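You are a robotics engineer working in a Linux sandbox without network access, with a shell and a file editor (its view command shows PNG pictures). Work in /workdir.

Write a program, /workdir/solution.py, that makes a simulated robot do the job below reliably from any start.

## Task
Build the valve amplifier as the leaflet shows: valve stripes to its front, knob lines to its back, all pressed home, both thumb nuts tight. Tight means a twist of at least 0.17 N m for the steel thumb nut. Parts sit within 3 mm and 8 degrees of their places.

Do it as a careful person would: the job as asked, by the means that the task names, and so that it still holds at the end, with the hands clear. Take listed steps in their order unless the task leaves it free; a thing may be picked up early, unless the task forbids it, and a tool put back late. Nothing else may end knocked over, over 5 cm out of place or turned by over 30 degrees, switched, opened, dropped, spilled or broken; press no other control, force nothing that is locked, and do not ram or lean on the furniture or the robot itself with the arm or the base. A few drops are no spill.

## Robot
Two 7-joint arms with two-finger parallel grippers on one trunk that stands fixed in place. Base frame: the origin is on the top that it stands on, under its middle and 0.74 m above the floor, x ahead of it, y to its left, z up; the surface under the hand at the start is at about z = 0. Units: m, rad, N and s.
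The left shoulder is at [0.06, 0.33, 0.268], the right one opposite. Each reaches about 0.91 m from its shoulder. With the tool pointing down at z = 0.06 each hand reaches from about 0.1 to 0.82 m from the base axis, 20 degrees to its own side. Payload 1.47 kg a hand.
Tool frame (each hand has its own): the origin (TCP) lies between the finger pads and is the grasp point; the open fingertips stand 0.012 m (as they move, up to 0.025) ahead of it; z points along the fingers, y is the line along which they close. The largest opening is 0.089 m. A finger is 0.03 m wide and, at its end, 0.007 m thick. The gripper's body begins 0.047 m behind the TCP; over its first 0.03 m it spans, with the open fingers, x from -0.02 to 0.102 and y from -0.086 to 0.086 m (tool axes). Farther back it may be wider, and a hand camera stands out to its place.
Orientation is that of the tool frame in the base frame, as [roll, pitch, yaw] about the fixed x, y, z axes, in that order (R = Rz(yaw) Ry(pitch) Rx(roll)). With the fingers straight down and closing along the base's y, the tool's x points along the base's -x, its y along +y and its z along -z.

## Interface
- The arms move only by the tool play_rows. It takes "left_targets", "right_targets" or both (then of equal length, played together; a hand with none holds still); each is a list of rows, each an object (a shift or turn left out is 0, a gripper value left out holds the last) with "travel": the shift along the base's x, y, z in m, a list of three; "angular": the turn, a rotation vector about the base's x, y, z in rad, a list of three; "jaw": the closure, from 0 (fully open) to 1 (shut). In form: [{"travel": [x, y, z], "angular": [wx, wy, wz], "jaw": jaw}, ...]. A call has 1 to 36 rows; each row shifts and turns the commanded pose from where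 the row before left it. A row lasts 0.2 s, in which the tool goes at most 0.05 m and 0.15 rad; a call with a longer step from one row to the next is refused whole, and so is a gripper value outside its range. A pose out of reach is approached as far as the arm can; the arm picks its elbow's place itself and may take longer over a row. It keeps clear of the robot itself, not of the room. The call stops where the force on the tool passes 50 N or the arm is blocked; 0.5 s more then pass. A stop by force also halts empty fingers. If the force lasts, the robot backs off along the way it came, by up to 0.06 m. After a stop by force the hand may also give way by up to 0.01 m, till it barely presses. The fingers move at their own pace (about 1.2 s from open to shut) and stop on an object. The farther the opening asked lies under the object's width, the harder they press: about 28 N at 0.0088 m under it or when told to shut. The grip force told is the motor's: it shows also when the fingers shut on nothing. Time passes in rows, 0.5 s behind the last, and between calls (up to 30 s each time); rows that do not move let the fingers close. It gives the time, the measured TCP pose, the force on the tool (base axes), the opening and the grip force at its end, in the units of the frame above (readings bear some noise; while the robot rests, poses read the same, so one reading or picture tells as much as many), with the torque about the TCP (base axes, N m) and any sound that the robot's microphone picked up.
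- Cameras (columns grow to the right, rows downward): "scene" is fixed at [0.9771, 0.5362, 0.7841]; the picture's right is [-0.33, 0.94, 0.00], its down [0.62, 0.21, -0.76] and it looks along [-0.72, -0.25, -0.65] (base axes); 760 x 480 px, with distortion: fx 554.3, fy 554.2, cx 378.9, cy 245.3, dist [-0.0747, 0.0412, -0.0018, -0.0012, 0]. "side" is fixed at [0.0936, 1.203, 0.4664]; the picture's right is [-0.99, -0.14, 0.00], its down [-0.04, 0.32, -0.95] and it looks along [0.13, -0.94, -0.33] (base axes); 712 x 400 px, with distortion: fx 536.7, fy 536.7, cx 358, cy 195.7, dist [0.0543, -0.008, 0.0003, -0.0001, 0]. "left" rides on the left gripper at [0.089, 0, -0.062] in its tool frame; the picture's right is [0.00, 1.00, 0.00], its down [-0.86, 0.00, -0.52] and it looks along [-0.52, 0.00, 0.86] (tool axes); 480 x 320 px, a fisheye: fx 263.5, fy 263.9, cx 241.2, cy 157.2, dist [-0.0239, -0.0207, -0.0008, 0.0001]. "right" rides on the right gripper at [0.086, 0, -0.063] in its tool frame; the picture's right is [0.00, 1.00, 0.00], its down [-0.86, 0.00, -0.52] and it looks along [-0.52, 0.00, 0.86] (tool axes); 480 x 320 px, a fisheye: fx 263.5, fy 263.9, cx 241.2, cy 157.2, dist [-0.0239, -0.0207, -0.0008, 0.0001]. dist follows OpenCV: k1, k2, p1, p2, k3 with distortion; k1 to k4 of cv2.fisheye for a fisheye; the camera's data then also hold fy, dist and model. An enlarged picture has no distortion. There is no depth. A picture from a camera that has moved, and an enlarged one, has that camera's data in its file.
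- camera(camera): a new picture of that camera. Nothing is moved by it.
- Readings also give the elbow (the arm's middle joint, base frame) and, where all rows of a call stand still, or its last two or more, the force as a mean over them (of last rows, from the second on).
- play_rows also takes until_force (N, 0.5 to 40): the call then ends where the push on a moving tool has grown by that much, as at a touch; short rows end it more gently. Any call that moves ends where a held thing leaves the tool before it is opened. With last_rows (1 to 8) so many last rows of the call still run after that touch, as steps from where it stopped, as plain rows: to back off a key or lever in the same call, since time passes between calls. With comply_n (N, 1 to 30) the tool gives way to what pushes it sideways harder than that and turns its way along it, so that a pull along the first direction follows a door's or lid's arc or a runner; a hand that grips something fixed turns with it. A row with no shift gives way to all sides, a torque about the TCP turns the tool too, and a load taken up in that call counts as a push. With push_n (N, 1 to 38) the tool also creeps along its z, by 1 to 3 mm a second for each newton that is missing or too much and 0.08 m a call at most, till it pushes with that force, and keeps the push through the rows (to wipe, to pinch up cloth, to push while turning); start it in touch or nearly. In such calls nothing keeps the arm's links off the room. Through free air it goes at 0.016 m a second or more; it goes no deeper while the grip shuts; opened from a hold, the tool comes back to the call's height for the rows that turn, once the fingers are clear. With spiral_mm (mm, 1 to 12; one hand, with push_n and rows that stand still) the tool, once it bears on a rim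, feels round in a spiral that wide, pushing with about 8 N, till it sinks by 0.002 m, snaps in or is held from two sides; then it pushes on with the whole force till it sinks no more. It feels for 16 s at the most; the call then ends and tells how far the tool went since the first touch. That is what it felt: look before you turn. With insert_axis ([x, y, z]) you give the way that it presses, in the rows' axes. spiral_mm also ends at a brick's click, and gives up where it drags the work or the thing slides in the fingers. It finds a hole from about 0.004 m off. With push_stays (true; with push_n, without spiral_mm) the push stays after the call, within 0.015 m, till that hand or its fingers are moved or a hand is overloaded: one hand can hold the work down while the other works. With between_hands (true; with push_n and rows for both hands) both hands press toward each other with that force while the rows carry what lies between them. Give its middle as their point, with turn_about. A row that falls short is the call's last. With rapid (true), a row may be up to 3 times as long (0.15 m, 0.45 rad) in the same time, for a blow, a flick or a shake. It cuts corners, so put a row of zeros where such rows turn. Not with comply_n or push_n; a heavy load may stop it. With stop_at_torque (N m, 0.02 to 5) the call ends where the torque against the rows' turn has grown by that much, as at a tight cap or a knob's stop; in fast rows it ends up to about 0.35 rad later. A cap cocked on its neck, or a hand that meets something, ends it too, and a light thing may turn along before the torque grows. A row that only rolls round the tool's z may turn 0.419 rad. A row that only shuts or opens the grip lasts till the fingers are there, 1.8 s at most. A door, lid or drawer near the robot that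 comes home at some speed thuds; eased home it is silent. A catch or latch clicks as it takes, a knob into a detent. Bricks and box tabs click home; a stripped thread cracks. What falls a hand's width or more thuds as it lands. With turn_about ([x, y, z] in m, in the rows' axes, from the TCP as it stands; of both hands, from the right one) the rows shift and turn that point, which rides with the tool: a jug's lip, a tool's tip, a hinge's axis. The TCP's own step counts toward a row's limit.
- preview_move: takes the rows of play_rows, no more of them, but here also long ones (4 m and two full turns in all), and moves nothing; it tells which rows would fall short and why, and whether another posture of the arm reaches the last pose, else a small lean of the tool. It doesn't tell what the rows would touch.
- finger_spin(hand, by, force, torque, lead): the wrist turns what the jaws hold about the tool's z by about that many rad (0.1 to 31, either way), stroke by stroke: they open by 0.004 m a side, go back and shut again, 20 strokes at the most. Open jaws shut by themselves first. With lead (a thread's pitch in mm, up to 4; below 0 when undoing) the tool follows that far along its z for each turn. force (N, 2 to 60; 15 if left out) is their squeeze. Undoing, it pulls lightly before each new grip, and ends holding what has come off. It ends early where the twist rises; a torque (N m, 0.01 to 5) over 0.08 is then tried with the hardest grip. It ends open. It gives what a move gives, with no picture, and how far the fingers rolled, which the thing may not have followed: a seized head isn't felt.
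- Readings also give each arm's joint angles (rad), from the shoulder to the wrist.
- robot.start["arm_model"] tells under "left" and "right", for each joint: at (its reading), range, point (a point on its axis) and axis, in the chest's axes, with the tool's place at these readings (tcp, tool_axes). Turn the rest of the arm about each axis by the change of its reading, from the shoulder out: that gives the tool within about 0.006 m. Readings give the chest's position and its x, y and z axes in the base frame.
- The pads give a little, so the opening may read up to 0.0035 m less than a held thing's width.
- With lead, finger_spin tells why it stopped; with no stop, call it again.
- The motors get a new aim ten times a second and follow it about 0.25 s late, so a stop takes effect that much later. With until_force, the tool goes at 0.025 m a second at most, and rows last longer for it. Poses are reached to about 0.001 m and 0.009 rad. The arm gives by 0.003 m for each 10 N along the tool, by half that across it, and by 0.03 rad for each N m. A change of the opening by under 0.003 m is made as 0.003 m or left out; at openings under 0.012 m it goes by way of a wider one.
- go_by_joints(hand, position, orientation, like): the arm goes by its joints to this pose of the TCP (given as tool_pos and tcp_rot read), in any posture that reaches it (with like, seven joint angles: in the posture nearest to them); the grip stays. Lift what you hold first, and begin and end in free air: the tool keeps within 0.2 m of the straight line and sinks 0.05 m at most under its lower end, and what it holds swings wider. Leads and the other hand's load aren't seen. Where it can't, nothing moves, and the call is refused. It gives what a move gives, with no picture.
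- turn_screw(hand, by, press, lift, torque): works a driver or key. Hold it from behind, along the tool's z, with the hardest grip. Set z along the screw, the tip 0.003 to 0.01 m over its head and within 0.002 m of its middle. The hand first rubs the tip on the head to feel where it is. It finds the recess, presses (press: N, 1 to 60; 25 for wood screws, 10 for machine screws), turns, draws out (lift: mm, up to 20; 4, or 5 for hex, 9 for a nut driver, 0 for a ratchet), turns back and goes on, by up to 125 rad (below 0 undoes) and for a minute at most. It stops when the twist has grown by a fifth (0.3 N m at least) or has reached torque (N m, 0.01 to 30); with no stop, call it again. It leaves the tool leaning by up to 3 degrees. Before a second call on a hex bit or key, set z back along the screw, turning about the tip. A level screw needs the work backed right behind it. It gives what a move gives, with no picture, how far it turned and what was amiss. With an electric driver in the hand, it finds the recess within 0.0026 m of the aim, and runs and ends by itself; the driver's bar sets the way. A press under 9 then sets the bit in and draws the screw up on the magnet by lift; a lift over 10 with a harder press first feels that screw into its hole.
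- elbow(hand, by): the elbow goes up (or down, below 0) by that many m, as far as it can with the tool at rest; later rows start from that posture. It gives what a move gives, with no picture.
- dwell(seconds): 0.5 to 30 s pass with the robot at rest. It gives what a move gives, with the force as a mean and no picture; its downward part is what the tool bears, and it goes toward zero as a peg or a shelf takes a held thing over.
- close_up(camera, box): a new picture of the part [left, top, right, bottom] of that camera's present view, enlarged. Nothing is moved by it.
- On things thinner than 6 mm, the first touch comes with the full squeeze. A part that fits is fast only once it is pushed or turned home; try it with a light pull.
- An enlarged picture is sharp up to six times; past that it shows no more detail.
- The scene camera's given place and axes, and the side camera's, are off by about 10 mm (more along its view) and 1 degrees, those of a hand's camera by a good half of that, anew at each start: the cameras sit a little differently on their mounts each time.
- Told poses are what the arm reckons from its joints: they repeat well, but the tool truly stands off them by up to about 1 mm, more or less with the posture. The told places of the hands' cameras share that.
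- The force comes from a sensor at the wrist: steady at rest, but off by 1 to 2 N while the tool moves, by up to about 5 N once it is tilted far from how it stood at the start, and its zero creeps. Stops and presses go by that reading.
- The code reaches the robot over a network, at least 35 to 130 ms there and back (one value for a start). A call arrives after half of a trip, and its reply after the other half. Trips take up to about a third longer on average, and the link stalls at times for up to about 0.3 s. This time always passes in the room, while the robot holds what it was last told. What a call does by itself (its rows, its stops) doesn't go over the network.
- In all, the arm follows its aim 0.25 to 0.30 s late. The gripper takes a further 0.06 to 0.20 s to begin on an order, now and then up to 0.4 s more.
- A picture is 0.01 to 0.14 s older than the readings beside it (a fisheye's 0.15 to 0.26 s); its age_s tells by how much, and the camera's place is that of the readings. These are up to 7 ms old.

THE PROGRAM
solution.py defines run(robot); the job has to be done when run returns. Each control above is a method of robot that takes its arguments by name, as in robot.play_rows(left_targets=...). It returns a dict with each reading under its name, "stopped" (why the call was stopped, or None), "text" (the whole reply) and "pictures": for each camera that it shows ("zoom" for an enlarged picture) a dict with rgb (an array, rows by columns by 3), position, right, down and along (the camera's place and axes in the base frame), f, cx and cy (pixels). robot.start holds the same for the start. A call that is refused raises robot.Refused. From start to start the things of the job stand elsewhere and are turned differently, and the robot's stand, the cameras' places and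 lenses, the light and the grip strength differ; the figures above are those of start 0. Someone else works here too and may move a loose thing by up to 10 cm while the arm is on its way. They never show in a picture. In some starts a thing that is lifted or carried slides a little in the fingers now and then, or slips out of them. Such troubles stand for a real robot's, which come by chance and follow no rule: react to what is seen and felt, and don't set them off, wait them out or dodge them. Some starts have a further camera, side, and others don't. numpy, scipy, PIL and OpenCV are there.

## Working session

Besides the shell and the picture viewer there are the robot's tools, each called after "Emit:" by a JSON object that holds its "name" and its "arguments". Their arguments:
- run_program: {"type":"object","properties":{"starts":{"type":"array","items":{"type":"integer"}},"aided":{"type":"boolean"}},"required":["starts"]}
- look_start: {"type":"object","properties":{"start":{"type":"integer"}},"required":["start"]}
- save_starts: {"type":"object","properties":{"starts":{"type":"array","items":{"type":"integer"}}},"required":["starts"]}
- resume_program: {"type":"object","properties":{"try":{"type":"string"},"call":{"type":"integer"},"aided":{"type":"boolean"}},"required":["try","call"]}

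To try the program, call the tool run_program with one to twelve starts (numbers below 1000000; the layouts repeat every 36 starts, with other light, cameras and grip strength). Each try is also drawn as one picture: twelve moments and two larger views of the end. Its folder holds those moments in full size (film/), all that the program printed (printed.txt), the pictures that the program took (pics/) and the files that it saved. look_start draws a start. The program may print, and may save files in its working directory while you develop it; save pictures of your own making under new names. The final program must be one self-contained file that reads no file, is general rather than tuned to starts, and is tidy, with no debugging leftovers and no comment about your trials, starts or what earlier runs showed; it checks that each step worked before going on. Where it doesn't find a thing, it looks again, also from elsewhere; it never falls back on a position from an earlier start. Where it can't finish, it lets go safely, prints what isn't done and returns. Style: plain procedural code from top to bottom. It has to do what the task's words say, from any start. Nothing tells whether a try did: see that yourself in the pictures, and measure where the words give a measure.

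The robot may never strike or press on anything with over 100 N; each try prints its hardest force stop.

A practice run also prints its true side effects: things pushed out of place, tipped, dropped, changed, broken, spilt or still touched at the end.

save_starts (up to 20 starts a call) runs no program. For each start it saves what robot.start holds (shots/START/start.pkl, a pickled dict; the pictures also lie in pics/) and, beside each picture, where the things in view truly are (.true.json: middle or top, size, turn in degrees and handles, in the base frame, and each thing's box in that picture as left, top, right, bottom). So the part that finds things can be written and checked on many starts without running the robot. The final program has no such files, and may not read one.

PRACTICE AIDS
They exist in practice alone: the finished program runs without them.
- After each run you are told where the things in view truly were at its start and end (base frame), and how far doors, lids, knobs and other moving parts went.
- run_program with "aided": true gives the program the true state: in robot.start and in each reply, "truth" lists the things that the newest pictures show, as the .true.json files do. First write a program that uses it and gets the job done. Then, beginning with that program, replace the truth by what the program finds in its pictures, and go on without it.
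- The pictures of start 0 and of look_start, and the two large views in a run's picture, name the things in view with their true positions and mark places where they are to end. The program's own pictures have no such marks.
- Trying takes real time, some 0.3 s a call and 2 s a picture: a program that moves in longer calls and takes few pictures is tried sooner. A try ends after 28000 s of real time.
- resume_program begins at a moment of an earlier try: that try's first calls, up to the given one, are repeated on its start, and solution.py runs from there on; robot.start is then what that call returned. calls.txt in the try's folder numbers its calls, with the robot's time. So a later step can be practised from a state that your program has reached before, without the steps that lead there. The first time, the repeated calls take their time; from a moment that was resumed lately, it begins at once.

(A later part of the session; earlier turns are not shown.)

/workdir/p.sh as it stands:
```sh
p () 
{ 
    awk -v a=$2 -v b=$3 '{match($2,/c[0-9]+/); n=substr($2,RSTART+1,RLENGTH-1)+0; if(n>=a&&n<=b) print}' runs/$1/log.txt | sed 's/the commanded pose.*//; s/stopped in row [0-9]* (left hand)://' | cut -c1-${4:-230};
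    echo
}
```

Emit:
{"name": "run_program", "arguments": {"starts": [259,260,262,263,267,268,269,271,273,274,276,280], "aided": true}}

```text
start 259: the program ran to its end; ended at 1068 s after 400 calls; force stops 0; side effects: none; picture: runs/029_start259/film.png
truly, at the start (base frame, m): amplifier chassis middle [0.29, 0.19, 0.085], turned -84.0 degrees; valve shield middle [0.516, 0.583, 0.02], turned 86.0 degrees; valve shield middle [0.553, 0.497, 0.033], turned -127.0 degrees; valve guard middle [0.313, -0.162, 0.031], turned 0.0 degrees; short valve middle [0.215, 0.455, 0.047], turned -65.0 degrees; short valve middle [0.29, 0.545, 0.047], turned -120.0 degrees; tall valve middle [0.215, 0.545, 0.055], turned -80.0 degrees; tall valve middle [0.36, 0.5, 0.055], turned -105.0 degrees; fat valve middle [0.29, 0.455, 0.058], turned -55.0 degrees; cream knob middle [0.213, -0.027, 0.018], turned -60.0 degrees; cream knob middle [0.213, -0.087, 0.018], turned -110.0 degrees; cream knob middle [0.293, -0.027, 0.018], turned -130.0 degrees; red lamp cap middle [0.293, -0.087, 0.018], turned -90.0 degrees; steel thumb nut middle [0.413, -0.028, 0.018], turned -90.0 degrees; steel thumb nut middle [0.413, -0.088, 0.018], turned -90.0 degrees; amplifier leaflet middle [0.604, 0.19, 0.133], turned -93.0 degrees
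truly, at the end (base frame, m): amplifier chassis middle [0.29, 0.19, 0.085], turned -84.0 degrees; valve shield middle [0.285, 0.242, 0.085], turned 115.0 degrees; valve shield middle [0.28, 0.294, 0.085], turned -157.0 degrees; valve guard middle [0.291, 0.189, 0.161], turned 96.0 degrees; short valve middle [0.28, 0.294, 0.09], turned -85.0 degrees; short valve middle [0.285, 0.242, 0.09], turned -84.0 degrees; tall valve middle [0.295, 0.139, 0.098], turned -85.0 degrees; tall valve middle [0.29, 0.19, 0.098], turned -85.0 degrees; fat valve middle [0.3, 0.087, 0.101], turned -85.0 degrees; cream knob middle [0.223, 0.236, 0.064], turned -84.0 degrees; cream knob middle [0.228, 0.183, 0.064], turned -85.0 degrees; cream knob middle [0.218, 0.289, 0.064], turned -84.0 degrees; red lamp cap middle [0.236, 0.107, 0.064], turned -89.0 degrees; steel thumb nut middle [0.276, 0.335, 0.166], turned -63.0 degrees; steel thumb nut middle [0.304, 0.046, 0.166], turned -112.0 degrees; yellow synth plug middle [0.27, 0.727, 0.007], turned -90.0 degrees
1068s The amplifier is built.

start 260: the program ran to its end; ended at 957 s after 370 calls; force stops 0; side effects: none; picture: runs/029_start260/film.png
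truly, at the start (base frame, m): amplifier chassis middle [0.257, 0.19, 0.085], turned -92.0 degrees; valve shield middle [0.547, 0.506, 0.033], turned -16.0 degrees; valve shield middle [0.415, 0.268, 0.033], turned -168.0 degrees; valve guard middle [0.313, -0.166, 0.031], turned -1.0 degrees; short valve middle [0.208, 0.47, 0.047], turned -64.0 degrees; short valve middle [0.282, 0.561, 0.047], turned -119.0 degrees; tall valve middle [0.207, 0.56, 0.055], turned -79.0 degrees; tall valve middle [0.352, 0.517, 0.055], turned -104.0 degrees; fat valve middle [0.283, 0.471, 0.058], turned -54.0 degrees; cream knob middle [0.216, -0.029, 0.018], turned -61.0 degrees; cream knob middle [0.215, -0.089, 0.018], turned -111.0 degrees; cream knob middle [0.296, -0.031, 0.018], turned -131.0 degrees; red lamp cap middle [0.295, -0.09, 0.018], turned -91.0 degrees; steel thumb nut middle [0.416, -0.033, 0.018], turned -91.0 degrees; steel thumb nut middle [0.424, -0.08, 0.018], turned -1.0 degrees; amplifier leaflet middle [0.594, 0.206, 0.133], turned -94.0 degrees
truly, at the end (base frame, m): amplifier chassis middle [0.257, 0.19, 0.085], turned -92.0 degrees; valve shield middle [0.258, 0.242, 0.085], turned -56.0 degrees; valve shield middle [0.26, 0.293, 0.085], turned 153.0 degrees; valve guard middle [0.256, 0.189, 0.161], turned 88.0 degrees; short valve middle [0.26, 0.294, 0.09], turned -92.0 degrees; short valve middle [0.258, 0.242, 0.09], turned -91.0 degrees; tall valve middle [0.255, 0.138, 0.098], turned -92.0 degrees; tall valve middle [0.257, 0.19, 0.098], turned -93.0 degrees; fat valve middle [0.254, 0.086, 0.101], turned -93.0 degrees; cream knob middle [0.198, 0.296, 0.064], turned -92.0 degrees; cream knob middle [0.195, 0.19, 0.064], turned -92.0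 degrees; cream knob middle [0.196, 0.243, 0.064], turned -91.0 degrees; red lamp cap middle [0.193, 0.113, 0.064], turned -94.0 degrees; steel thumb nut middle [0.261, 0.335, 0.166], turned -65.0 degrees; steel thumb nut middle [0.253, 0.045, 0.166], turned -29.0 degrees; yellow synth plug middle [0.27, 0.727, 0.007], turned -90.0 degrees
957s The amplifier is built.

start 262: the program ran to its end; ended at 1145 s after 428 calls; force stops 0; side effects: none; picture: runs/029_start262/film.png
truly, at the start (base frame, m): amplifier chassis middle [0.315, 0.212, 0.085], turned -89.0 degrees; valve shield middle [0.426, 0.357, 0.02], turned 2.0 degrees; valve shield middle [0.434, 0.572, 0.042], turned 50.0 degrees; valve guard middle [0.37, -0.165, 0.031], turned 0.0 degrees; short valve middle [0.265, 0.455, 0.047], turned -65.0 degrees; short valve middle [0.34, 0.545, 0.047], turned -120.0 degrees; tall valve middle [0.265, 0.545, 0.055], turned -80.0 degrees; tall valve middle [0.41, 0.5, 0.055], turned -105.0 degrees; fat valve middle [0.34, 0.455, 0.058], turned -55.0 degrees; cream knob middle [0.27, -0.03, 0.018], turned -60.0 degrees; cream knob middle [0.285, -0.09, 0.018], turned -170.0 degrees; cream knob middle [0.35, -0.03, 0.018], turned -130.0 degrees; red lamp cap middle [0.35, -0.09, 0.018], turned -90.0 degrees; steel thumb nut middle [0.47, -0.03, 0.018], turned -90.0 degrees; steel thumb nut middle [0.47, -0.09, 0.018], turned -90.0 degrees; knob board middle [0.37, -0.105, 0.013], turned -90.0 degrees
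truly, at the end (base frame, m): amplifier chassis middle [0.315, 0.212, 0.085], turned -89.0 degrees; valve shield middle [0.314, 0.263, 0.085], turned -175.0 degrees; valve shield middle [0.312, 0.315, 0.085], turned 10.0 degrees; valve guard middle [0.314, 0.212, 0.161], turned 92.0 degrees; short valve middle [0.312, 0.316, 0.09], turned -89.0 degrees; short valve middle [0.313, 0.264, 0.09], turned -89.0 degrees; tall valve middle [0.316, 0.16, 0.098], turned -89.0 degrees; tall valve middle [0.315, 0.212, 0.098], turned -89.0 degrees; fat valve middle [0.317, 0.108, 0.101], turned -89.0 degrees; cream knob middle [0.251, 0.263, 0.064], turned -88.0 degrees; cream knob middle [0.253, 0.21, 0.064], turned -90.0 degrees; cream knob middle [0.25, 0.316, 0.064], turned -87.0 degrees; red lamp cap middle [0.255, 0.133, 0.064], turned -82.0 degrees; steel thumb nut middle [0.311, 0.357, 0.166], turned -65.0 degrees; steel thumb nut middle [0.318, 0.067, 0.166], turned -113.0 degrees; yellow synth plug middle [0.32, 0.727, 0.007], turned -90.0 degrees
1145s The amplifier is built.

start 263: the program ran to its end; ended at 1197 s after 460 calls; force stops 0; side effects: none; picture: runs/029_start263/film.png
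truly, at the start (base frame, m): amplifier chassis middle [0.262, 0.217, 0.085], turned -96.0 degrees; valve shield middle [0.625, 0.473, 0.033], turned 176.0 degrees; valve shield middle [0.422, 0.525, 0.042], turned 139.0 degrees; valve guard middle [0.318, -0.158, 0.031], turned 2.0 degrees; short valve middle [0.21, 0.461, 0.047], turned -65.0 degrees; short valve middle [0.286, 0.55, 0.047], turned -120.0 degrees; tall valve middle [0.211, 0.551, 0.055], turned -80.0 degrees; tall valve middle [0.356, 0.505, 0.055], turned -105.0 degrees; fat valve middle [0.285, 0.46, 0.058], turned -55.0 degrees; cream knob middle [0.215, -0.037, 0.018], turned -59.0 degrees; cream knob middle [0.215, -0.087, 0.018], turned -108.0 degrees; cream knob middle [0.293, -0.023, 0.018], turned -128.0 degrees; red lamp cap middle [0.295, -0.083, 0.018], turned -88.0 degrees; steel thumb nut middle [0.413, -0.019, 0.018], turned -88.0 degrees; steel thumb nut middle [0.415, -0.079, 0.018], turned -88.0 degrees; knob board middle [0.316, -0.098, 0.013], turned -88.0 degrees
truly, at the end (base frame, m): amplifier chassis middle [0.262, 0.217, 0.085], turned -96.0 degrees; valve shield middle [0.267, 0.27, 0.085], turned 145.0 degrees; valve shield middle [0.273, 0.321, 0.085], turned 79.0 degrees; valve guard middle [0.261, 0.217, 0.161], turned 84.0 degrees; short valve middle [0.272, 0.321, 0.09], turned -96.0 degrees; short valve middle [0.267, 0.269, 0.09], turned -96.0 degrees; tall valve middle [0.257, 0.165, 0.098], turned -97.0 degrees; tall valve middle [0.262, 0.217, 0.098], turned -97.0 degrees; fat valve middle [0.251, 0.114, 0.101], turned -96.0 degrees; cream knob middle [0.205, 0.275, 0.064], turned -96.0 degrees; cream knob middle [0.2, 0.222, 0.064], turned -95.0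 degrees; cream knob middle [0.211, 0.328, 0.064], turned -97.0 degrees; red lamp cap middle [0.192, 0.146, 0.064], turned -79.0 degrees; steel thumb nut middle [0.276, 0.361, 0.166], turned -60.0 degrees; steel thumb nut middle [0.247, 0.073, 0.166], turned -71.0 degrees; yellow synth plug middle [0.27, 0.726, 0.007], turned -90.0 degrees
803s right thumb nut: the left hand could not go on: stopped in row 14 (left hand): the held thing left the tool; the commanded pose is
884s right thumb nut: the nut is not what it seemed from afar
928s right thumb nut: the nut is not what it seemed from afar
1197s The amplifier is built.

start 267: the program ran to its end; ended at 985 s after 390 calls; force stops 0; side effects: none; picture: runs/029_start267/film.png
truly, at the start (base frame, m): amplifier chassis middle [0.35, -0.036, 0.085], turned -96.0 degrees; valve shield middle [0.49, 0.263, 0.042], turned -99.0 degrees; valve shield middle [0.169, 0.051, 0.033], turned 88.0 degrees; valve guard middle [0.37, -0.415, 0.031], turned 0.0 degrees; short valve middle [0.265, 0.205, 0.047], turned -65.0 degrees; short valve middle [0.34, 0.295, 0.047], turned -120.0 degrees; tall valve middle [0.265, 0.295, 0.055], turned -80.0 degrees; tall valve middle [0.41, 0.25, 0.055], turned -105.0 degrees; fat valve middle [0.34, 0.205, 0.058], turned -55.0 degrees; cream knob middle [0.281, -0.284, 0.018], turned 133.0 degrees; cream knob middle [0.27, -0.34, 0.018], turned -110.0 degrees; cream knob middle [0.35, -0.28, 0.018], turned -130.0 degrees; red lamp cap middle [0.35, -0.34, 0.018], turned -90.0 degrees; steel thumb nut middle [0.47, -0.28, 0.018], turned -90.0 degrees; steel thumb nut middle [0.47, -0.34, 0.018], turned -90.0 degrees; knob board middle [0.37, -0.355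, 0.013], turned -90.0 degrees
truly, at the end (base frame, m): amplifier chassis middle [0.35, -0.036, 0.085], turned -96.0 degrees; valve shield middle [0.356, 0.015, 0.085], turned -139.0 degrees; valve shield middle [0.36, 0.067, 0.085], turned 118.0 degrees; valve guard middle [0.349, -0.035, 0.161], turned 84.0 degrees; short valve middle [0.361, 0.067, 0.09], turned -96.0 degrees; short valve middle [0.355, 0.016, 0.09], turned -93.0 degrees; tall valve middle [0.344, -0.088, 0.098], turned -96.0 degrees; tall valve middle [0.35, -0.036, 0.098], turned -96.0 degrees; fat valve middle [0.339, -0.14, 0.101], turned -96.0 degrees; cream knob middle [0.294, 0.022, 0.064], turned -96.0 degrees; cream knob middle [0.288, -0.03, 0.064], turned -96.0 degrees; cream knob middle [0.3, 0.075, 0.064], turned -95.0 degrees; red lamp cap middle [0.28, -0.107, 0.064], turned -40.0 degrees; steel thumb nut middle [0.365, 0.108, 0.166], turned -62.0 degrees; steel thumb nut middle [0.334, -0.18, 0.166], turned -83.0 degrees; white synth plug middle [0.32, -0.623, 0.007], turned -90.0 degrees
985s The amplifier is built.

start 268: the program ran to its end; ended at 1321 s after 512 calls; force stops 0; side effects: none; picture: runs/029_start268/film.png
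truly, at the start (base frame, m): amplifier chassis middle [0.262, 0.2, 0.085], turned -106.0 degrees; valve shield middle [0.524, 0.623, 0.033], turned -1.0 degrees; valve shield middle [0.456, 0.513, 0.042], turned 161.0 degrees; valve guard middle [0.317, -0.159, 0.031], turned 1.0 degrees; short valve middle [0.215, 0.455, 0.047], turned -65.0 degrees; short valve middle [0.29, 0.545, 0.047], turned -120.0 degrees; tall valve middle [0.251, 0.529, 0.024], turned -20.0 degrees; tall valve middle [0.36, 0.5, 0.055], turned -105.0 degrees; fat valve middle [0.29, 0.455, 0.058], turned -55.0 degrees; cream knob middle [0.214, -0.027, 0.018], turned -59.0 degrees; cream knob middle [0.232, -0.107, 0.018], turned 1.0 degrees; cream knob middle [0.294, -0.025, 0.018], turned -129.0 degrees; red lamp cap middle [0.295, -0.085, 0.018], turned -89.0 degrees; steel thumb nut middle [0.413, -0.022, 0.018], turned -89.0 degrees; steel thumb nut middle [0.395, -0.089, 0.018], turned -88.0 degrees; knob board middle [0.315, -0.099, 0.013], turned -89.0 degrees
truly, at the end (base frame, m): amplifier chassis middle [0.262, 0.2, 0.085], turned -106.0 degrees; valve shield middle [0.278, 0.25, 0.085], turned -54.0 degrees; valve shield middle [0.293, 0.3, 0.085], turned 131.0 degrees; valve guard middle [0.262, 0.199, 0.161], turned 74.0 degrees; short valve middle [0.291, 0.299, 0.09], turned -106.0 degrees; short valve middle [0.277, 0.25, 0.09], turned -105.0 degrees; tall valve middle [0.248, 0.15, 0.098], turned -106.0 degrees; tall valve middle [0.262, 0.2, 0.098], turned -107.0 degrees; fat valve middle [0.233, 0.1, 0.101], turned -106.0 degrees; cream knob middle [0.217, 0.267, 0.064], turned -105.0 degrees; cream knob middle [0.202, 0.216, 0.064], turned -104.0 degrees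; cream knob middle [0.232, 0.318, 0.064], turned -107.0 degrees; red lamp cap middle [0.181, 0.142, 0.064], turned -86.0 degrees; steel thumb nut middle [0.303, 0.339, 0.166], turned -61.0 degrees; steel thumb nut middle [0.222, 0.06, 0.166], turned -119.0 degrees; yellow synth plug middle [0.27, 0.726, 0.007], turned -90.0 degrees
1321s The amplifier is built.

start 269: the program ran to its end; ended at 1112 s after 428 calls; force stops 0; side effects: none; picture: runs/029_start269/film.png
truly, at the start (base frame, m): amplifier chassis middle [0.273, 0.192, 0.085], turned -102.0 degrees; valve shield middle [0.407, 0.641, 0.022], turned 177.0 degrees; valve shield middle [0.456, 0.48, 0.042], turned -110.0 degrees; valve guard middle [0.32, -0.165, 0.031], turned 0.0 degrees; short valve middle [0.212, 0.45, 0.047], turned -64.0 degrees; short valve middle [0.286, 0.541, 0.047], turned -119.0 degrees; tall valve middle [0.211, 0.54, 0.055], turned -79.0 degrees; tall valve middle [0.357, 0.497, 0.055], turned -104.0 degrees; fat valve middle [0.287, 0.451, 0.058], turned -54.0 degrees; cream knob middle [0.22, -0.03, 0.018], turned -60.0 degrees; cream knob middle [0.232, -0.102, 0.018], turned 173.0 degrees; cream knob middle [0.3, -0.03, 0.018], turned -130.0 degrees; red lamp cap middle [0.3, -0.09, 0.018], turned -90.0 degrees; steel thumb nut middle [0.42, -0.03, 0.018], turned -90.0 degrees; steel thumb nut middle [0.42, -0.09, 0.018], turned -90.0 degrees; amplifier leaflet middle [0.583, 0.181, 0.133], turned -89.0 degrees
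truly, at the end (base frame, m): amplifier chassis middle [0.273, 0.192, 0.085], turned -102.0 degrees; valve shield middle [0.283, 0.242, 0.085], turned 133.0 degrees; valve shield middle [0.294, 0.292, 0.085], turned -140.0 degrees; valve guard middle [0.273, 0.192, 0.161], turned 78.0 degrees; short valve middle [0.294, 0.293, 0.09], turned -102.0 degrees; short valve middle [0.284, 0.242, 0.09], turned -102.0 degrees; tall valve middle [0.262, 0.141, 0.098], turned -104.0 degrees; tall valve middle [0.273, 0.192, 0.098], turned -104.0 degrees; fat valve middle [0.251, 0.09, 0.101], turned -100.0 degrees; cream knob middle [0.234, 0.307, 0.064], turned -101.0 degrees; cream knob middle [0.212, 0.203, 0.064], turned -103.0 degrees; cream knob middle [0.223, 0.255, 0.064], turned -102.0 degrees; red lamp cap middle [0.196, 0.128, 0.064], turned -90.0 degrees; steel thumb nut middle [0.303, 0.333, 0.166], turned -61.0 degrees; steel thumb nut middle [0.243, 0.05, 0.166], turned -122.0 degrees; yellow synth plug middle [0.27, 0.726, 0.007], turned -90.0 degrees
224s GAIN knob: the fingers missed the knob
232s GAIN knob: the knob is not where it was
1112s The amplifier is built.

start 271: the program ran to its end; ended at 1076 s after 419 calls; force stops 0; side effects: none; picture: runs/029_start271/film.png
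truly, at the start (base frame, m): amplifier chassis middle [0.273, 0.222, 0.085], turned -92.0 degrees; valve shield middle [0.343, 0.569, 0.042], turned -65.0 degrees; valve shield middle [0.455, 0.16, 0.033], turned -153.0 degrees; valve guard middle [0.32, -0.165, 0.031], turned 0.0 degrees; short valve middle [0.215, 0.455, 0.047], turned -65.0 degrees; short valve middle [0.283, 0.562, 0.048], turned 68.0 degrees; tall valve middle [0.215, 0.545, 0.055], turned -80.0 degrees; tall valve middle [0.36, 0.5, 0.055], turned -105.0 degrees; fat valve middle [0.29, 0.455, 0.058], turned -55.0 degrees; cream knob middle [0.22, -0.03, 0.018], turned -60.0 degrees; cream knob middle [0.235, -0.107, 0.018], turned 55.0 degrees; cream knob middle [0.3, -0.03, 0.018], turned -130.0 degrees; red lamp cap middle [0.3, -0.09, 0.018], turned -90.0 degrees; steel thumb nut middle [0.42, -0.03, 0.018], turned -90.0 degrees; steel thumb nut middle [0.436, -0.103, 0.018], turned -2.0 degrees; amplifier leaflet middle [0.611, 0.176, 0.133], turned -91.0 degrees
truly, at the end (base frame, m): amplifier chassis middle [0.272, 0.222, 0.085], turned -92.0 degrees; valve shield middle [0.275, 0.275, 0.085], turned -115.0 degrees; valve shield middle [0.277, 0.326, 0.085], turned -133.0 degrees; valve guard middle [0.272, 0.222, 0.161], turned 87.0 degrees; short valve middle [0.277, 0.326, 0.09], turned -92.0 degrees; short valve middle [0.275, 0.274, 0.09], turned -91.0 degrees; tall valve middle [0.27, 0.17, 0.098], turned -93.0 degrees; tall valve middle [0.272, 0.222, 0.098], turned -93.0 degrees; fat valve middle [0.268, 0.118, 0.101], turned -93.0 degrees; cream knob middle [0.213, 0.277, 0.064], turned -92.0 degrees; cream knob middle [0.21, 0.224, 0.064], turned -91.0 degrees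; cream knob middle [0.215, 0.33, 0.064], turned -93.0 degrees; red lamp cap middle [0.207, 0.147, 0.064], turned -81.0 degrees; steel thumb nut middle [0.279, 0.367, 0.166], turned -63.0 degrees; steel thumb nut middle [0.266, 0.077, 0.166], turned -24.0 degrees; red synth plug middle [0.27, 0.68, 0.007], turned -90.0 degrees
279s VOLUME knob: the fingers missed the knob
294s VOLUME knob: the knob is not where it was
321s VOLUME knob: the fingers missed the knob
1076s The amplifier is built.

start 273: the program ran to its end; ended at 1168 s after 450 calls; force stops 0; side effects: none; picture: runs/029_start273/film.png
truly, at the start (base frame, m): amplifier chassis middle [0.285, 0.194, 0.085], turned -101.0 degrees; valve shield middle [0.513, 0.613, 0.019], turned -59.0 degrees; valve shield middle [0.363, 0.667, 0.023], turned 2.0 degrees; valve guard middle [0.32, -0.165, 0.031], turned 0.0 degrees; short valve middle [0.215, 0.455, 0.047], turned -65.0 degrees; short valve middle [0.29, 0.545, 0.047], turned -120.0 degrees; tall valve middle [0.215, 0.545, 0.055], turned -80.0 degrees; tall valve middle [0.36, 0.5, 0.055], turned -105.0 degrees; fat valve middle [0.29, 0.455, 0.058], turned -55.0 degrees; cream knob middle [0.22, -0.03, 0.018], turned -60.0 degrees; cream knob middle [0.22, -0.09, 0.018], turned -110.0 degrees; cream knob middle [0.3, -0.03, 0.018], turned -130.0 degrees; red lamp cap middle [0.3, -0.09, 0.018], turned -90.0 degrees; steel thumb nut middle [0.42, -0.03, 0.018], turned -90.0 degrees; steel thumb nut middle [0.42, -0.09, 0.018], turned -90.0 degrees; amplifier leaflet middle [0.597, 0.182, 0.133], turned -88.0 degrees
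truly, at the end (base frame, m): amplifier chassis middle [0.285, 0.194, 0.085], turned -101.0 degrees; valve shield middle [0.306, 0.296, 0.085], turned 45.0 degrees; valve shield middle [0.296, 0.245, 0.085], turned -152.0 degrees; valve guard middle [0.284, 0.193, 0.161], turned 79.0 degrees; short valve middle [0.305, 0.296, 0.09], turned -101.0 degrees; short valve middle [0.295, 0.245, 0.09], turned -100.0 degrees; tall valve middle [0.275, 0.143, 0.098], turned -102.0 degrees; tall valve middle [0.285, 0.194, 0.098], turned -102.0 degrees; fat valve middle [0.264, 0.092, 0.101], turned -102.0 degrees; cream knob middle [0.234, 0.257, 0.064], turned -101.0 degrees; cream knob middle [0.224, 0.205, 0.064], turned -100.0 degrees; cream knob middle [0.245, 0.309, 0.064], turned -100.0 degrees; red lamp cap middle [0.209, 0.129, 0.065], turned -79.0 degrees; steel thumb nut middle [0.313, 0.336, 0.166], turned -63.0 degrees; steel thumb nut middle [0.256, 0.052, 0.166], turned -122.0 degrees; yellow synth plug middle [0.27, 0.726, 0.007], turned -90.0 degrees
500s first shield: the shield is not where it was
1168s The amplifier is built.

start 274: the program ran to its end; ended at 985 s after 386 calls; force stops 0; side effects: none; picture: runs/029_start274/film.png
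truly, at the start (base frame, m): amplifier chassis middle [0.301, 0.193, 0.085], turned -103.0 degrees; valve shield middle [0.525, 0.537, 0.033], turned -120.0 degrees; valve shield middle [0.376, 0.415, 0.042], turned 16.0 degrees; valve guard middle [0.32, -0.165, 0.031], turned 0.0 degrees; short valve middle [0.215, 0.455, 0.047], turned -65.0 degrees; short valve middle [0.29, 0.545, 0.047], turned -120.0 degrees; tall valve middle [0.215, 0.545, 0.055], turned -80.0 degrees; tall valve middle [0.36, 0.5, 0.055], turned -105.0 degrees; fat valve middle [0.29, 0.455, 0.058], turned -55.0 degrees; cream knob middle [0.22, -0.03, 0.018], turned -60.0 degrees; cream knob middle [0.22, -0.09, 0.018], turned -110.0 degrees; cream knob middle [0.3, -0.03, 0.018], turned -130.0 degrees; red lamp cap middle [0.3, -0.09, 0.018], turned -90.0 degrees; steel thumb nut middle [0.41, -0.048, 0.018], turned 174.0 degrees; steel thumb nut middle [0.42, -0.09, 0.018], turned -90.0 degrees; knob board middle [0.32, -0.105, 0.013], turned -90.0 degrees
truly, at the end (base frame, m): amplifier chassis middle [0.301, 0.193, 0.085], turned -103.0 degrees; valve shield middle [0.312, 0.244, 0.085], turned -159.0 degrees; valve shield middle [0.325, 0.293, 0.085], turned -4.0 degrees; valve guard middle [0.301, 0.193, 0.161], turned 76.0 degrees; short valve middle [0.325, 0.294, 0.09], turned -103.0 degrees; short valve middle [0.313, 0.244, 0.09], turned -104.0 degrees; tall valve middle [0.289, 0.142, 0.098], turned -105.0 degrees; tall valve middle [0.301, 0.193, 0.098], turned -105.0 degrees; fat valve middle [0.277, 0.092, 0.101], turned -103.0 degrees; cream knob middle [0.252, 0.258, 0.064], turned -103.0 degrees; cream knob middle [0.24, 0.206, 0.064], turned -104.0 degrees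; cream knob middle [0.265, 0.31, 0.064], turned -103.0 degrees; red lamp cap middle [0.222, 0.132, 0.064], turned -80.0 degrees; steel thumb nut middle [0.334, 0.334, 0.166], turned -158.0 degrees; steel thumb nut middle [0.267, 0.052, 0.166], turned -110.0 degrees; red synth plug middle [0.27, 0.655, 0.007], turned -90.0 degrees
985s The amplifier is built.

start 276: the program ran to its end; ended at 1204 s after 461 calls; force stops 0; side effects: none; picture: runs/029_start276/film.png
truly, at the start (base frame, m): amplifier chassis middle [0.282, 0.205, 0.085], turned -91.0 degrees; valve shield middle [0.454, 0.519, 0.042], turned -104.0 degrees; valve shield middle [0.56, 0.459, 0.033], turned 164.0 degrees; valve guard middle [0.32, -0.165, 0.031], turned 0.0 degrees; short valve middle [0.215, 0.455, 0.047], turned -65.0 degrees; short valve middle [0.29, 0.545, 0.047], turned -120.0 degrees; tall valve middle [0.215, 0.545, 0.055], turned -80.0 degrees; tall valve middle [0.364, 0.46, 0.025], turned 164.0 degrees; fat valve middle [0.29, 0.455, 0.058], turned -55.0 degrees; cream knob middle [0.22, -0.03, 0.018], turned -60.0 degrees; cream knob middle [0.206, -0.089, 0.018], turned 120.0 degrees; cream knob middle [0.3, -0.03, 0.018], turned -130.0 degrees; red lamp cap middle [0.3, -0.09, 0.018], turned -90.0 degrees; steel thumb nut middle [0.42, -0.03, 0.018], turned -90.0 degrees; steel thumb nut middle [0.425, -0.074, 0.018], turned 24.0 degrees; valve board middle [0.32, 0.5, 0.011], turned -90.0 degrees
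truly, at the end (base frame, m): amplifier chassis middle [0.282, 0.205, 0.085], turned -91.0 degrees; valve shield middle [0.283, 0.309, 0.085], turned -133.0 degrees; valve shield middle [0.283, 0.256, 0.085], turned 135.0 degrees; valve guard middle [0.281, 0.204, 0.161], turned 89.0 degrees; short valve middle [0.284, 0.309, 0.09], turned -91.0 degrees; short valve middle [0.283, 0.257, 0.09], turned -91.0 degrees; tall valve middle [0.282, 0.205, 0.098], turned -93.0 degrees; tall valve middle [0.28, 0.153, 0.098], turned -92.0 degrees; fat valve middle [0.279, 0.101, 0.101], turned -91.0 degrees; cream knob middle [0.221, 0.259, 0.064], turned -92.0 degrees; cream knob middle [0.22, 0.206, 0.064], turned -91.0 degrees; cream knob middle [0.222, 0.312, 0.064], turned -91.0 degrees; red lamp cap middle [0.218, 0.129, 0.064], turned -78.0 degrees; steel thumb nut middle [0.285, 0.35, 0.166], turned -51.0 degrees; steel thumb nut middle [0.278, 0.06, 0.166], turned -4.0 degrees; yellow synth plug middle [0.27, 0.727, 0.007], turned -90.0 degrees
836s left thumb nut: the part does not go down onto its seat
1204s The amplifier is built.

start 280: the program ran to its end; ended at 994 s after 374 calls; force stops 0; side effects: none; picture: runs/029_start280/film.png
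truly, at the start (base frame, m): amplifier chassis middle [0.342, 0.181, 0.085], turned -88.0 degrees; valve shield middle [0.624, 0.473, 0.033], turned 119.0 degrees; valve shield middle [0.429, 0.442, 0.042], turned -1.0 degrees; valve guard middle [0.37, -0.165, 0.031], turned 0.0 degrees; short valve middle [0.259, 0.486, 0.047], turned -68.0 degrees; short valve middle [0.338, 0.572, 0.047], turned -123.0 degrees; tall valve middle [0.263, 0.576, 0.055], turned -83.0 degrees; tall valve middle [0.406, 0.524, 0.055], turned -108.0 degrees; fat valve middle [0.333, 0.483, 0.058], turned -58.0 degrees; cream knob middle [0.27, -0.03, 0.018], turned -60.0 degrees; cream knob middle [0.27, -0.09, 0.018], turned -110.0 degrees; cream knob middle [0.35, -0.03, 0.018], turned -130.0 degrees; red lamp cap middle [0.35, -0.09, 0.018], turned -90.0 degrees; steel thumb nut middle [0.47, -0.03, 0.018], turned -90.0 degrees; steel thumb nut middle [0.478, -0.103, 0.018], turned 104.0 degrees; red synth plug middle [0.32, 0.68, 0.007], turned -90.0 degrees
truly, at the end (base frame, m): amplifier chassis middle [0.342, 0.181, 0.085], turned -88.0 degrees; valve shield middle [0.341, 0.232, 0.085], turned 88.0 degrees; valve shield middle [0.338, 0.285, 0.085], turned -32.0 degrees; valve guard middle [0.342, 0.182, 0.161], turned 92.0 degrees; short valve middle [0.338, 0.285, 0.09], turned -88.0 degrees; short valve middle [0.34, 0.233, 0.09], turned -87.0 degrees; tall valve middle [0.344, 0.129, 0.098], turned -90.0 degrees; tall valve middle [0.342, 0.181, 0.098], turned -88.0 degrees; fat valve middle [0.346, 0.077, 0.101], turned -89.0 degrees; cream knob middle [0.278, 0.231, 0.064], turned -88.0 degrees; cream knob middle [0.28, 0.178, 0.064], turned -89.0 degrees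; cream knob middle [0.276, 0.284, 0.064], turned -88.0 degrees; red lamp cap middle [0.283, 0.101, 0.064], turned -81.0 degrees; steel thumb nut middle [0.337, 0.326, 0.166], turned -73.0 degrees; steel thumb nut middle [0.347, 0.036, 0.166], turned 89.0 degrees; yellow synth plug middle [0.32, 0.726, 0.007], turned -90.0 degrees
994s The amplifier is built.
```

```bash
cd /workdir && source p.sh; grep -n PRINT runs/029_start27[16]/log.txt runs/029_start269/log.txt | cut -c1-150; n=$(grep -m1 'missed' runs/029_start271/log.txt | sed 's/.* c\([0-9]*\)\].*/\1/'); p 029_start271 $((n-7)) $((n+26)) 170
```

```text
runs/029_start271/log.txt:140:[279s c142] PRINT VOLUME knob: the fingers missed the knob
runs/029_start271/log.txt:147:[294s c148] PRINT VOLUME knob: the knob is not where it was
runs/029_start271/log.txt:164:[321s c163] PRINT VOLUME knob: the fingers missed the knob
runs/029_start271/log.txt:493:[1076s c419] PRINT The amplifier is built.
runs/029_start276/log.txt:474:[836s c407] PRINT left thumb nut: the part does not go down onto its seat
runs/029_start276/log.txt:530:[1204s c461] PRINT The amplifier is built.
runs/029_start269/log.txt:73:[224s c94] PRINT GAIN knob: the fingers missed the knob
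runs/029_start269/log.txt:78:[232s c98] PRINT GAIN knob: the knob is not where it was
runs/029_start269/log.txt:500:[1112s c428] PRINT The amplifier is built.
[260s c135] CHASSIS chassis sc 0.78/0.19 at [0.2733, 0.222, -0.0] yaw -92 tilt 0 ERR [0.3, 0.0, -0.0] yaw -0.4 truetilt 0
[260s c136]   mark 1.48 yaw -91.2
[260s c136] SEAT knob sc 0.72/0.57 at [0.2137, 0.2764, 0.0643] yaw -91 tilt 1 ERR [0.7, -0.6, 0.3] yaw 0.8 truetilt 0 MISS [0.1, 0.1, 0.3] skew 1.2
[260s c136] DONE TONE knob snap
[260s c136]   grasp 2.9121 left [-82.0, -82.0] 0.0
[266s c137]  . pick_upright/travel l [0.2367, -0.1068, 0.0802] F [0.3, 0.9, -0.1] w 0.0412 q3,7 -0.367 -0.342 
[266s c138] RECOGNISE knob  0.66 [0.236, -0.107, 0.015] -> knob sc 0.63/0.56 at [0.2344, -0.1057, 0.0179] yaw -92 tilt 0 ERR [-0.6, 1.3, -0.1] yaw -147.4 truetilt 0
[266s c138] EXAMINE knob sc 0.63/0.59 at [0.2344, -0.106, 0.018] yaw -92 tilt 1 ERR [-0.6, 1.0, -0.0] yaw -147.4 truetilt 0
[266s c138]   mark 0.97 yaw 55.2
[266s c138]   grasp 4.0978 left [75.0, -72.0] -0.12
[274s c139]  . take/travel l [0.2346, -0.1033, 0.0829] F [0.8, 0.6, -0.3] w 0.0412 q3,7 -0.723 2.173 
[276s c140]  . take/feel_along l [0.235, -0.1034, 0.0385] F [0.9, 0.7, 0.3] w 0.0412 q3,7 -0.613 2.044 
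[278s c141]  . take/set_fingers l [0.235, -0.1033, 0.0385] F [1.0, 0.7, 0.4] w 0.0 q3,7 -0.614 2.053 
[279s c142]  . take/set_fingers l [0.235, -0.1033, 0.0384] F [0.9, 0.7, 0.5] w 0.034 q3,7 -0.614 2.053 
[279s c142] PRINT VOLUME knob: the fingers missed the knob
[281s c143]  . recover/rise l [0.2346, -0.1028, 0.0587] F [0.6, 0.7, -0.1] w 0.034 q3,7 -0.661 2.115 
[282s c144]  . recover/rise l [0.2348, -0.1031, 0.2505] F [0.6, 0.3, -0.5] w 0.034 q3,7 -0.791 2.52 
[282s c144]   grasp 5.2834 left [135.0, -12.0] -0.12
[284s c145]  . by_joints/rise l [0.2345, -0.1032, 0.2999] F [0.9, 0.5, 0.0] w 0.034 q3,7 -0.749 2.545 
[291s c146]  . swing/by_joints l [0.2332, -0.1046, 0.3201] F [0.9, 0.8, -0.1] w 0.034 q3,7 -0.059 -2.686 
[294s c147]  . pick_upright/travel l [0.2322, -0.1046, 0.0826] F [0.9, 0.2, -0.1] w 0.042 q3,7 -0.023 -2.644 
[294s c148] PRINT VOLUME knob: the knob is not where it was
[295s c149]  . recover/rise l [0.2325, -0.1044, 0.1036] F [1.0, 0.6, -0.1] w 0.042 q3,7 -0.016 -2.651 
[297s c150]  . recover/rise l [0.2316, -0.1039, 0.2498] F [0.6, 0.4, -0.4] w 0.042 q3,7 0.016 -2.683 
[298s c151]  . by_joints/rise l [0.2322, -0.1037, 0.3004] F [0.7, 0.8, -0.1] w 0.042 q3,7 0.023 -2.691 
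[301s c152]  . swing/by_joints l [0.3809, -0.0384, 0.3642] F [0.5, 0.3, -0.3] w 0.042 q3,7 0.0 -0.89 
[302s c153]  . search_for/overview l [0.3799, -0.0375, 0.3626] F [0.6, 0.7, -0.3] w 0.0 q3,7 0.0 -0.888 
[302s c157] RECOGNISE knob  1.52 [0.26, -0.045, 0.014] -> knob sc 0.67/0.64 at [0.2603, -0.045, 0.0154] yaw -92 tilt 0 ERR [0.3, 2.0, -2.6] yaw -148.4 truetilt 0
[302s c157]   grasp 2.1446 left [-12.0, -12.0] -0.12
[311s c158]  . pick_upright/travel l [0.2619, -0.0451, 0.0794] F [0.7, 0.7, -0.2] w 0.0412 q3,7 0.304 0.778 
[311s c159] RECOGNISE knob  0.67 [0.26, -0.045, 0.015] -> knob sc 0.63/0.55 at [0.2602, -0.0466, 0.018] yaw -92 tilt 0 ERR [0.2, 0.4, 0.0] yaw -148.4 truetilt 0
[311s c159] EXAMINE knob sc 0.64/0.54 at [0.2604, -0.0467, 0.018] yaw -92 tilt 0 ERR [0.4, 0.3, -0.0] yaw -148.4 truetilt 0
[311s c159]   mark 1.19 yaw 56.5
[311s c159]   grasp 2.7144 left [367.0, 218.0] 0.0
[315s c160]  . take/travel l [0.2607, -0.0467, 0.0828] F [1.1, 0.5, -0.2] w 0.0412 q3,7 0.279 1.223 
[318s c161]  . take/feel_along l [0.2601, -0.0457, 0.0362] F [0.8, 0.8, -0.1] w 0.0412 q3,7 0.26 1.272 
[319s c162]  . take/set_fingers l [0.2605, -0.0466, 0.038] F [0.7, 1.2, 3.0] w 0.0248 q3,7 0.26 1.271 
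[321s c163]  . take/set_fingers l [0.2604, -0.0461, 0.0368] F [0.9, 0.6, -0.2] w 0.0368 q3,7 0.26 1.272 
[321s c163] PRINT VOLUME knob: the fingers missed the knob
[322s c164]  . recover/rise l [0.2607, -0.0467, 0.0571] F [0.5, 0.4, 0.0] w 0.0368 q3,7 0.274 1.251 
[324s c165]  . recover/rise l [0.2602, -0.046, 0.2494] F [0.9, 0.7, -0.5] w 0.0368 q3,7 0.29 1.152 
[324s c165]   grasp 2.8776 left [57.0, -92.0] 0.0
[328s c166]  . pick_upright/travel l [0.2604, -0.0472, 0.0824] F [0.7, 0.4, -0.1] w 0.0416 q3,7 0.372 2.129 
[328s c167] EXAMINE knob sc 0.66/0.58 at [0.261, -0.045, 0.018] yaw 57 tilt 1 ERR [0.0, -1.0, -0.0] yaw 1.5 truetilt 0
[328s c167]   mark 1.32 yaw 55.5
[328s c167]   grasp 2.6593 left [65.0, -82.0] 0.0
[331s c168]  . take/travel l [0.2613, -0.0447, 0.0825] F [1.0, 0.5, -0.2] w 0.0416 q3,7 0.36 2.274 
```

```bash
cd /workdir && source p.sh; n=$(grep -m1 'does not go' runs/029_start276/log.txt | sed 's/.* c\([0-9]*\)\].*/\1/'); p 029_start276 $((n-16)) $((n+16)) 190
```

```text
[805s c391]  . take/feel_along l [0.4201, -0.0286, 0.0377] F [-0.5, -0.6, 0.4] w 0.0444 q3,7 -0.297 -0.429 
[807s c392]  . take/set_fingers l [0.4202, -0.0286, 0.0379] F [-0.6, -0.7, 0.5] w 0.0248 q3,7 -0.297 -0.429 
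[808s c393]  . take/rise l [0.42, -0.0288, 0.0467] F [-0.6, -0.8, -0.9] w 0.0248 q3,7 -0.302 -0.421 
[809s c394]  . take/rise l [0.4202, -0.0288, 0.0555] F [-0.6, -0.6, -0.4] w 0.0248 q3,7 -0.305 -0.414 
[813s c395]  . lower_onto/travel l [0.2818, 0.3515, 0.2181] F [-0.6, -0.6, -0.8] w 0.0248 q3,7 -0.466 0.321 
[813s c396] LOAD nut sc 0.00/0.00 at [0.2836, 0.352, 0.1977] yaw -91 tilt 0 ERR [0.6, 1.0, 0.7] yaw -60.9 truetilt 0 in tool [1.5729, -0.5147, 28.9543]
[813s c397] CHASSIS chassis sc 0.58/0.00 at [0.2751, 0.2046, 0.0] yaw -91 tilt 0 ERR [-6.9, -0.4, -0.0] yaw -0.1 truetilt 0
[815s c399]  . lower_onto/travel l [0.2756, 0.3506, 0.2181] F [-0.3, -0.9, -0.1] w 0.0248 q3,7 -0.452 0.323 
[815s c400] LOAD nut sc 0.00/0.00 at [0.2773, 0.351, 0.1976] yaw -91 tilt 0 ERR [0.3, 1.0, 0.6] yaw -60.9 truetilt 0 in tool [1.5548, -0.4249, 29.0213]
[815s c401] CHASSIS chassis sc 0.42/0.00 at [0.2751, 0.2045, 0.0] yaw -91 tilt 0 ERR [-6.9, -0.5, -0.0] yaw -0.1 truetilt 0
[818s c403]  . fit_load/lower_onto l [0.2761, 0.3504, 0.2023] F [-0.3, -0.7, -0.1] w 0.0248 q3,7 -0.471 0.321 
[819s c404]  . lower_onto/feel_along l [0.2769, 0.3503, 0.1986] F [-0.9, -0.9, 0.7] w 0.0248 q3,7 -0.476 0.321  TOUCH; 
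[819s c405] LOAD nut sc 0.00/0.00 at [0.2784, 0.3507, 0.178] yaw -91 tilt 0 ERR [0.4, 0.7, 0.0] yaw -60.9 truetilt 0 in tool [1.3346, -0.5015, 29.1022]
[821s c406]  . sinks_to/feel_along l [0.2767, 0.3504, 0.1986] F [-0.3, -0.5, 0.2] w 0.0248 q3,7 -0.475 0.318  TOUCH; 
[836s c407]  . lower_onto/sinks_to l [0.2709, 0.3508, 0.1904] F [-1.0, -0.6, 0.2] w 0.0248 q3,7 -0.463 0.288 the left went: [-0.0058, 0.0004, -0.008]  it sank and bears again, or is held fro
[836s c407] PRINT left thumb nut: the part does not go down onto its seat
[838s c408]  . recover/rise l [0.2708, 0.3507, 0.2106] F [-0.5, -0.5, -0.4] w 0.0248 q3,7 -0.433 0.284 
[839s c409]  . recover/rise l [0.2709, 0.351, 0.25] F [-0.4, -0.6, -0.3] w 0.0248 q3,7 -0.382 0.278 
[840s c410]  . lower_onto/travel l [0.2768, 0.3488, 0.2191] F [-0.4, -0.6, -0.4] w 0.0248 q3,7 -0.428 0.297 
[840s c411] LOAD nut sc 0.00/0.00 at [0.2763, 0.3494, 0.1975] yaw -91 tilt 10 ERR [-1.7, 1.4, -1.5] yaw -60.3 truetilt 13 in tool [0.8273, -0.6497, 30.0244]
[840s c412] CHASSIS chassis sc 0.37/0.00 at [0.2751, 0.2046, 0.0] yaw -91 tilt 0 ERR [-6.9, -0.4, -0.0] yaw -0.1 truetilt 0
[843s c414]  . lower_onto/travel l [0.2827, 0.3481, 0.2195] F [-0.6, -0.7, -0.3] w 0.0248 q3,7 -0.476 0.271 
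[843s c415] LOAD nut sc 0.00/0.00 at [0.2789, 0.3489, 0.1982] yaw -91 tilt 1 ERR [-1.1, 0.9, -0.8] yaw -61.3 truetilt 3 in tool [1.1131, -0.7454, 29.976]
[843s c416] CHASSIS nothing
[846s c417]  . look_at/travel l [0.3857, 0.2044, 0.3148] F [-0.4, -0.4, -0.7] w 0.0248 q3,7 -0.265 0.487 
[850s c419]  . lower_onto/travel l [0.2858, 0.3501, 0.2201] F [-0.2, -0.5, -0.3] w 0.0248 q3,7 -0.471 0.255 
[850s c420] LOAD nut sc 0.00/0.00 at [0.2815, 0.3508, 0.1993] yaw -91 tilt 1 ERR [-1.5, 0.8, -0.7] yaw -60.9 truetilt 2 in tool [1.1323, -0.6555, 29.5971]
[850s c421] CHASSIS chassis sc 0.42/0.00 at [0.2788, 0.2068, 0.0] yaw -91 tilt 0 ERR [-3.2, 1.8, -0.0] yaw -0.0 truetilt 0
[852s c423]  . fit_load/lower_onto l [0.2898, 0.3501, 0.2033] F [-0.3, -0.3, -0.1] w 0.0248 q3,7 -0.51 0.255 
```

```bash
cd /workdir; ls; wc -l src/*.py; cat build.sh
```

```text
__pycache__
ba.py
base.py
build.sh
data.py
e1.py
e2.py
e3.py
e4.py
e5.py
e6.py
e7.py
ed.py
ev.py
ex.pkl
feat.py
fz.txt
g.sh
k1.pkl
k1.py
k10.py
k11.py
k11_0.pkl
k11_1.pkl
k12.py
k13.py
k2.py
k3.py
k4.py
k5.pkl
k5.py
k6.py
k7.py
k8.py
k9.py
k9_0.pkl
k9_1.pkl
l1.py
l10.py
l11.py
l12.py
l13.py
l14.py
l15.py
l16.py
l2.py
l3.py
l4.py
l5.py
l6.py
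l7.py
l8.py
l9.py
learn.py
lint.py
log.txt
m1.pkl
m1.py
m2.pkl
m2.py
m3.py
m4.py
m5.py
m6.py
m6r.py
m7.py
mock.py
mont.py
n1.pkl
n2.pkl
nuts.pkl
o0.txt
o1.txt
off.py
old
p.sh
pics
pics.pkl
poses.pkl
prep.py
ps.py
q1.py
q2.py
q3.py
q4.py
q5.pkl
q5.py
q6.py
q7.py
q8.py
q9.py
r1.py
r10.py
r11.py
r12.py
r13.py
r14.py
r15.py
r16.py
r17.py
r2.py
r3.py
r4.py
r5.py
r6.py
r7.py
r8.py
r9.py
runs
s1.py
s2.py
s3.py
s4.py
s5.py
s6.py
s7.py
s8.py
s9.py
shots
solution.py
src
start0
t1.py
tab.py
tmp_ed.py
trims.pkl
v
var1.py
var2.py
   629 src/a_core.py
   159 src/aided.py
   343 src/b_vision.py
   127 src/c_shapes.py
   379 src/d_find.py
    73 src/dev.py
    52 src/drops.py
   722 src/e_work.py
    58 src/models.py
     1 src/nospin.py
    42 src/probe1.py
  2585 total
#!/bin/sh
cd /workdir; cat src/a_core.py src/b_vision.py src/c_shapes.py src/d_find.py src/e_work.py "$@" > solution.py
```

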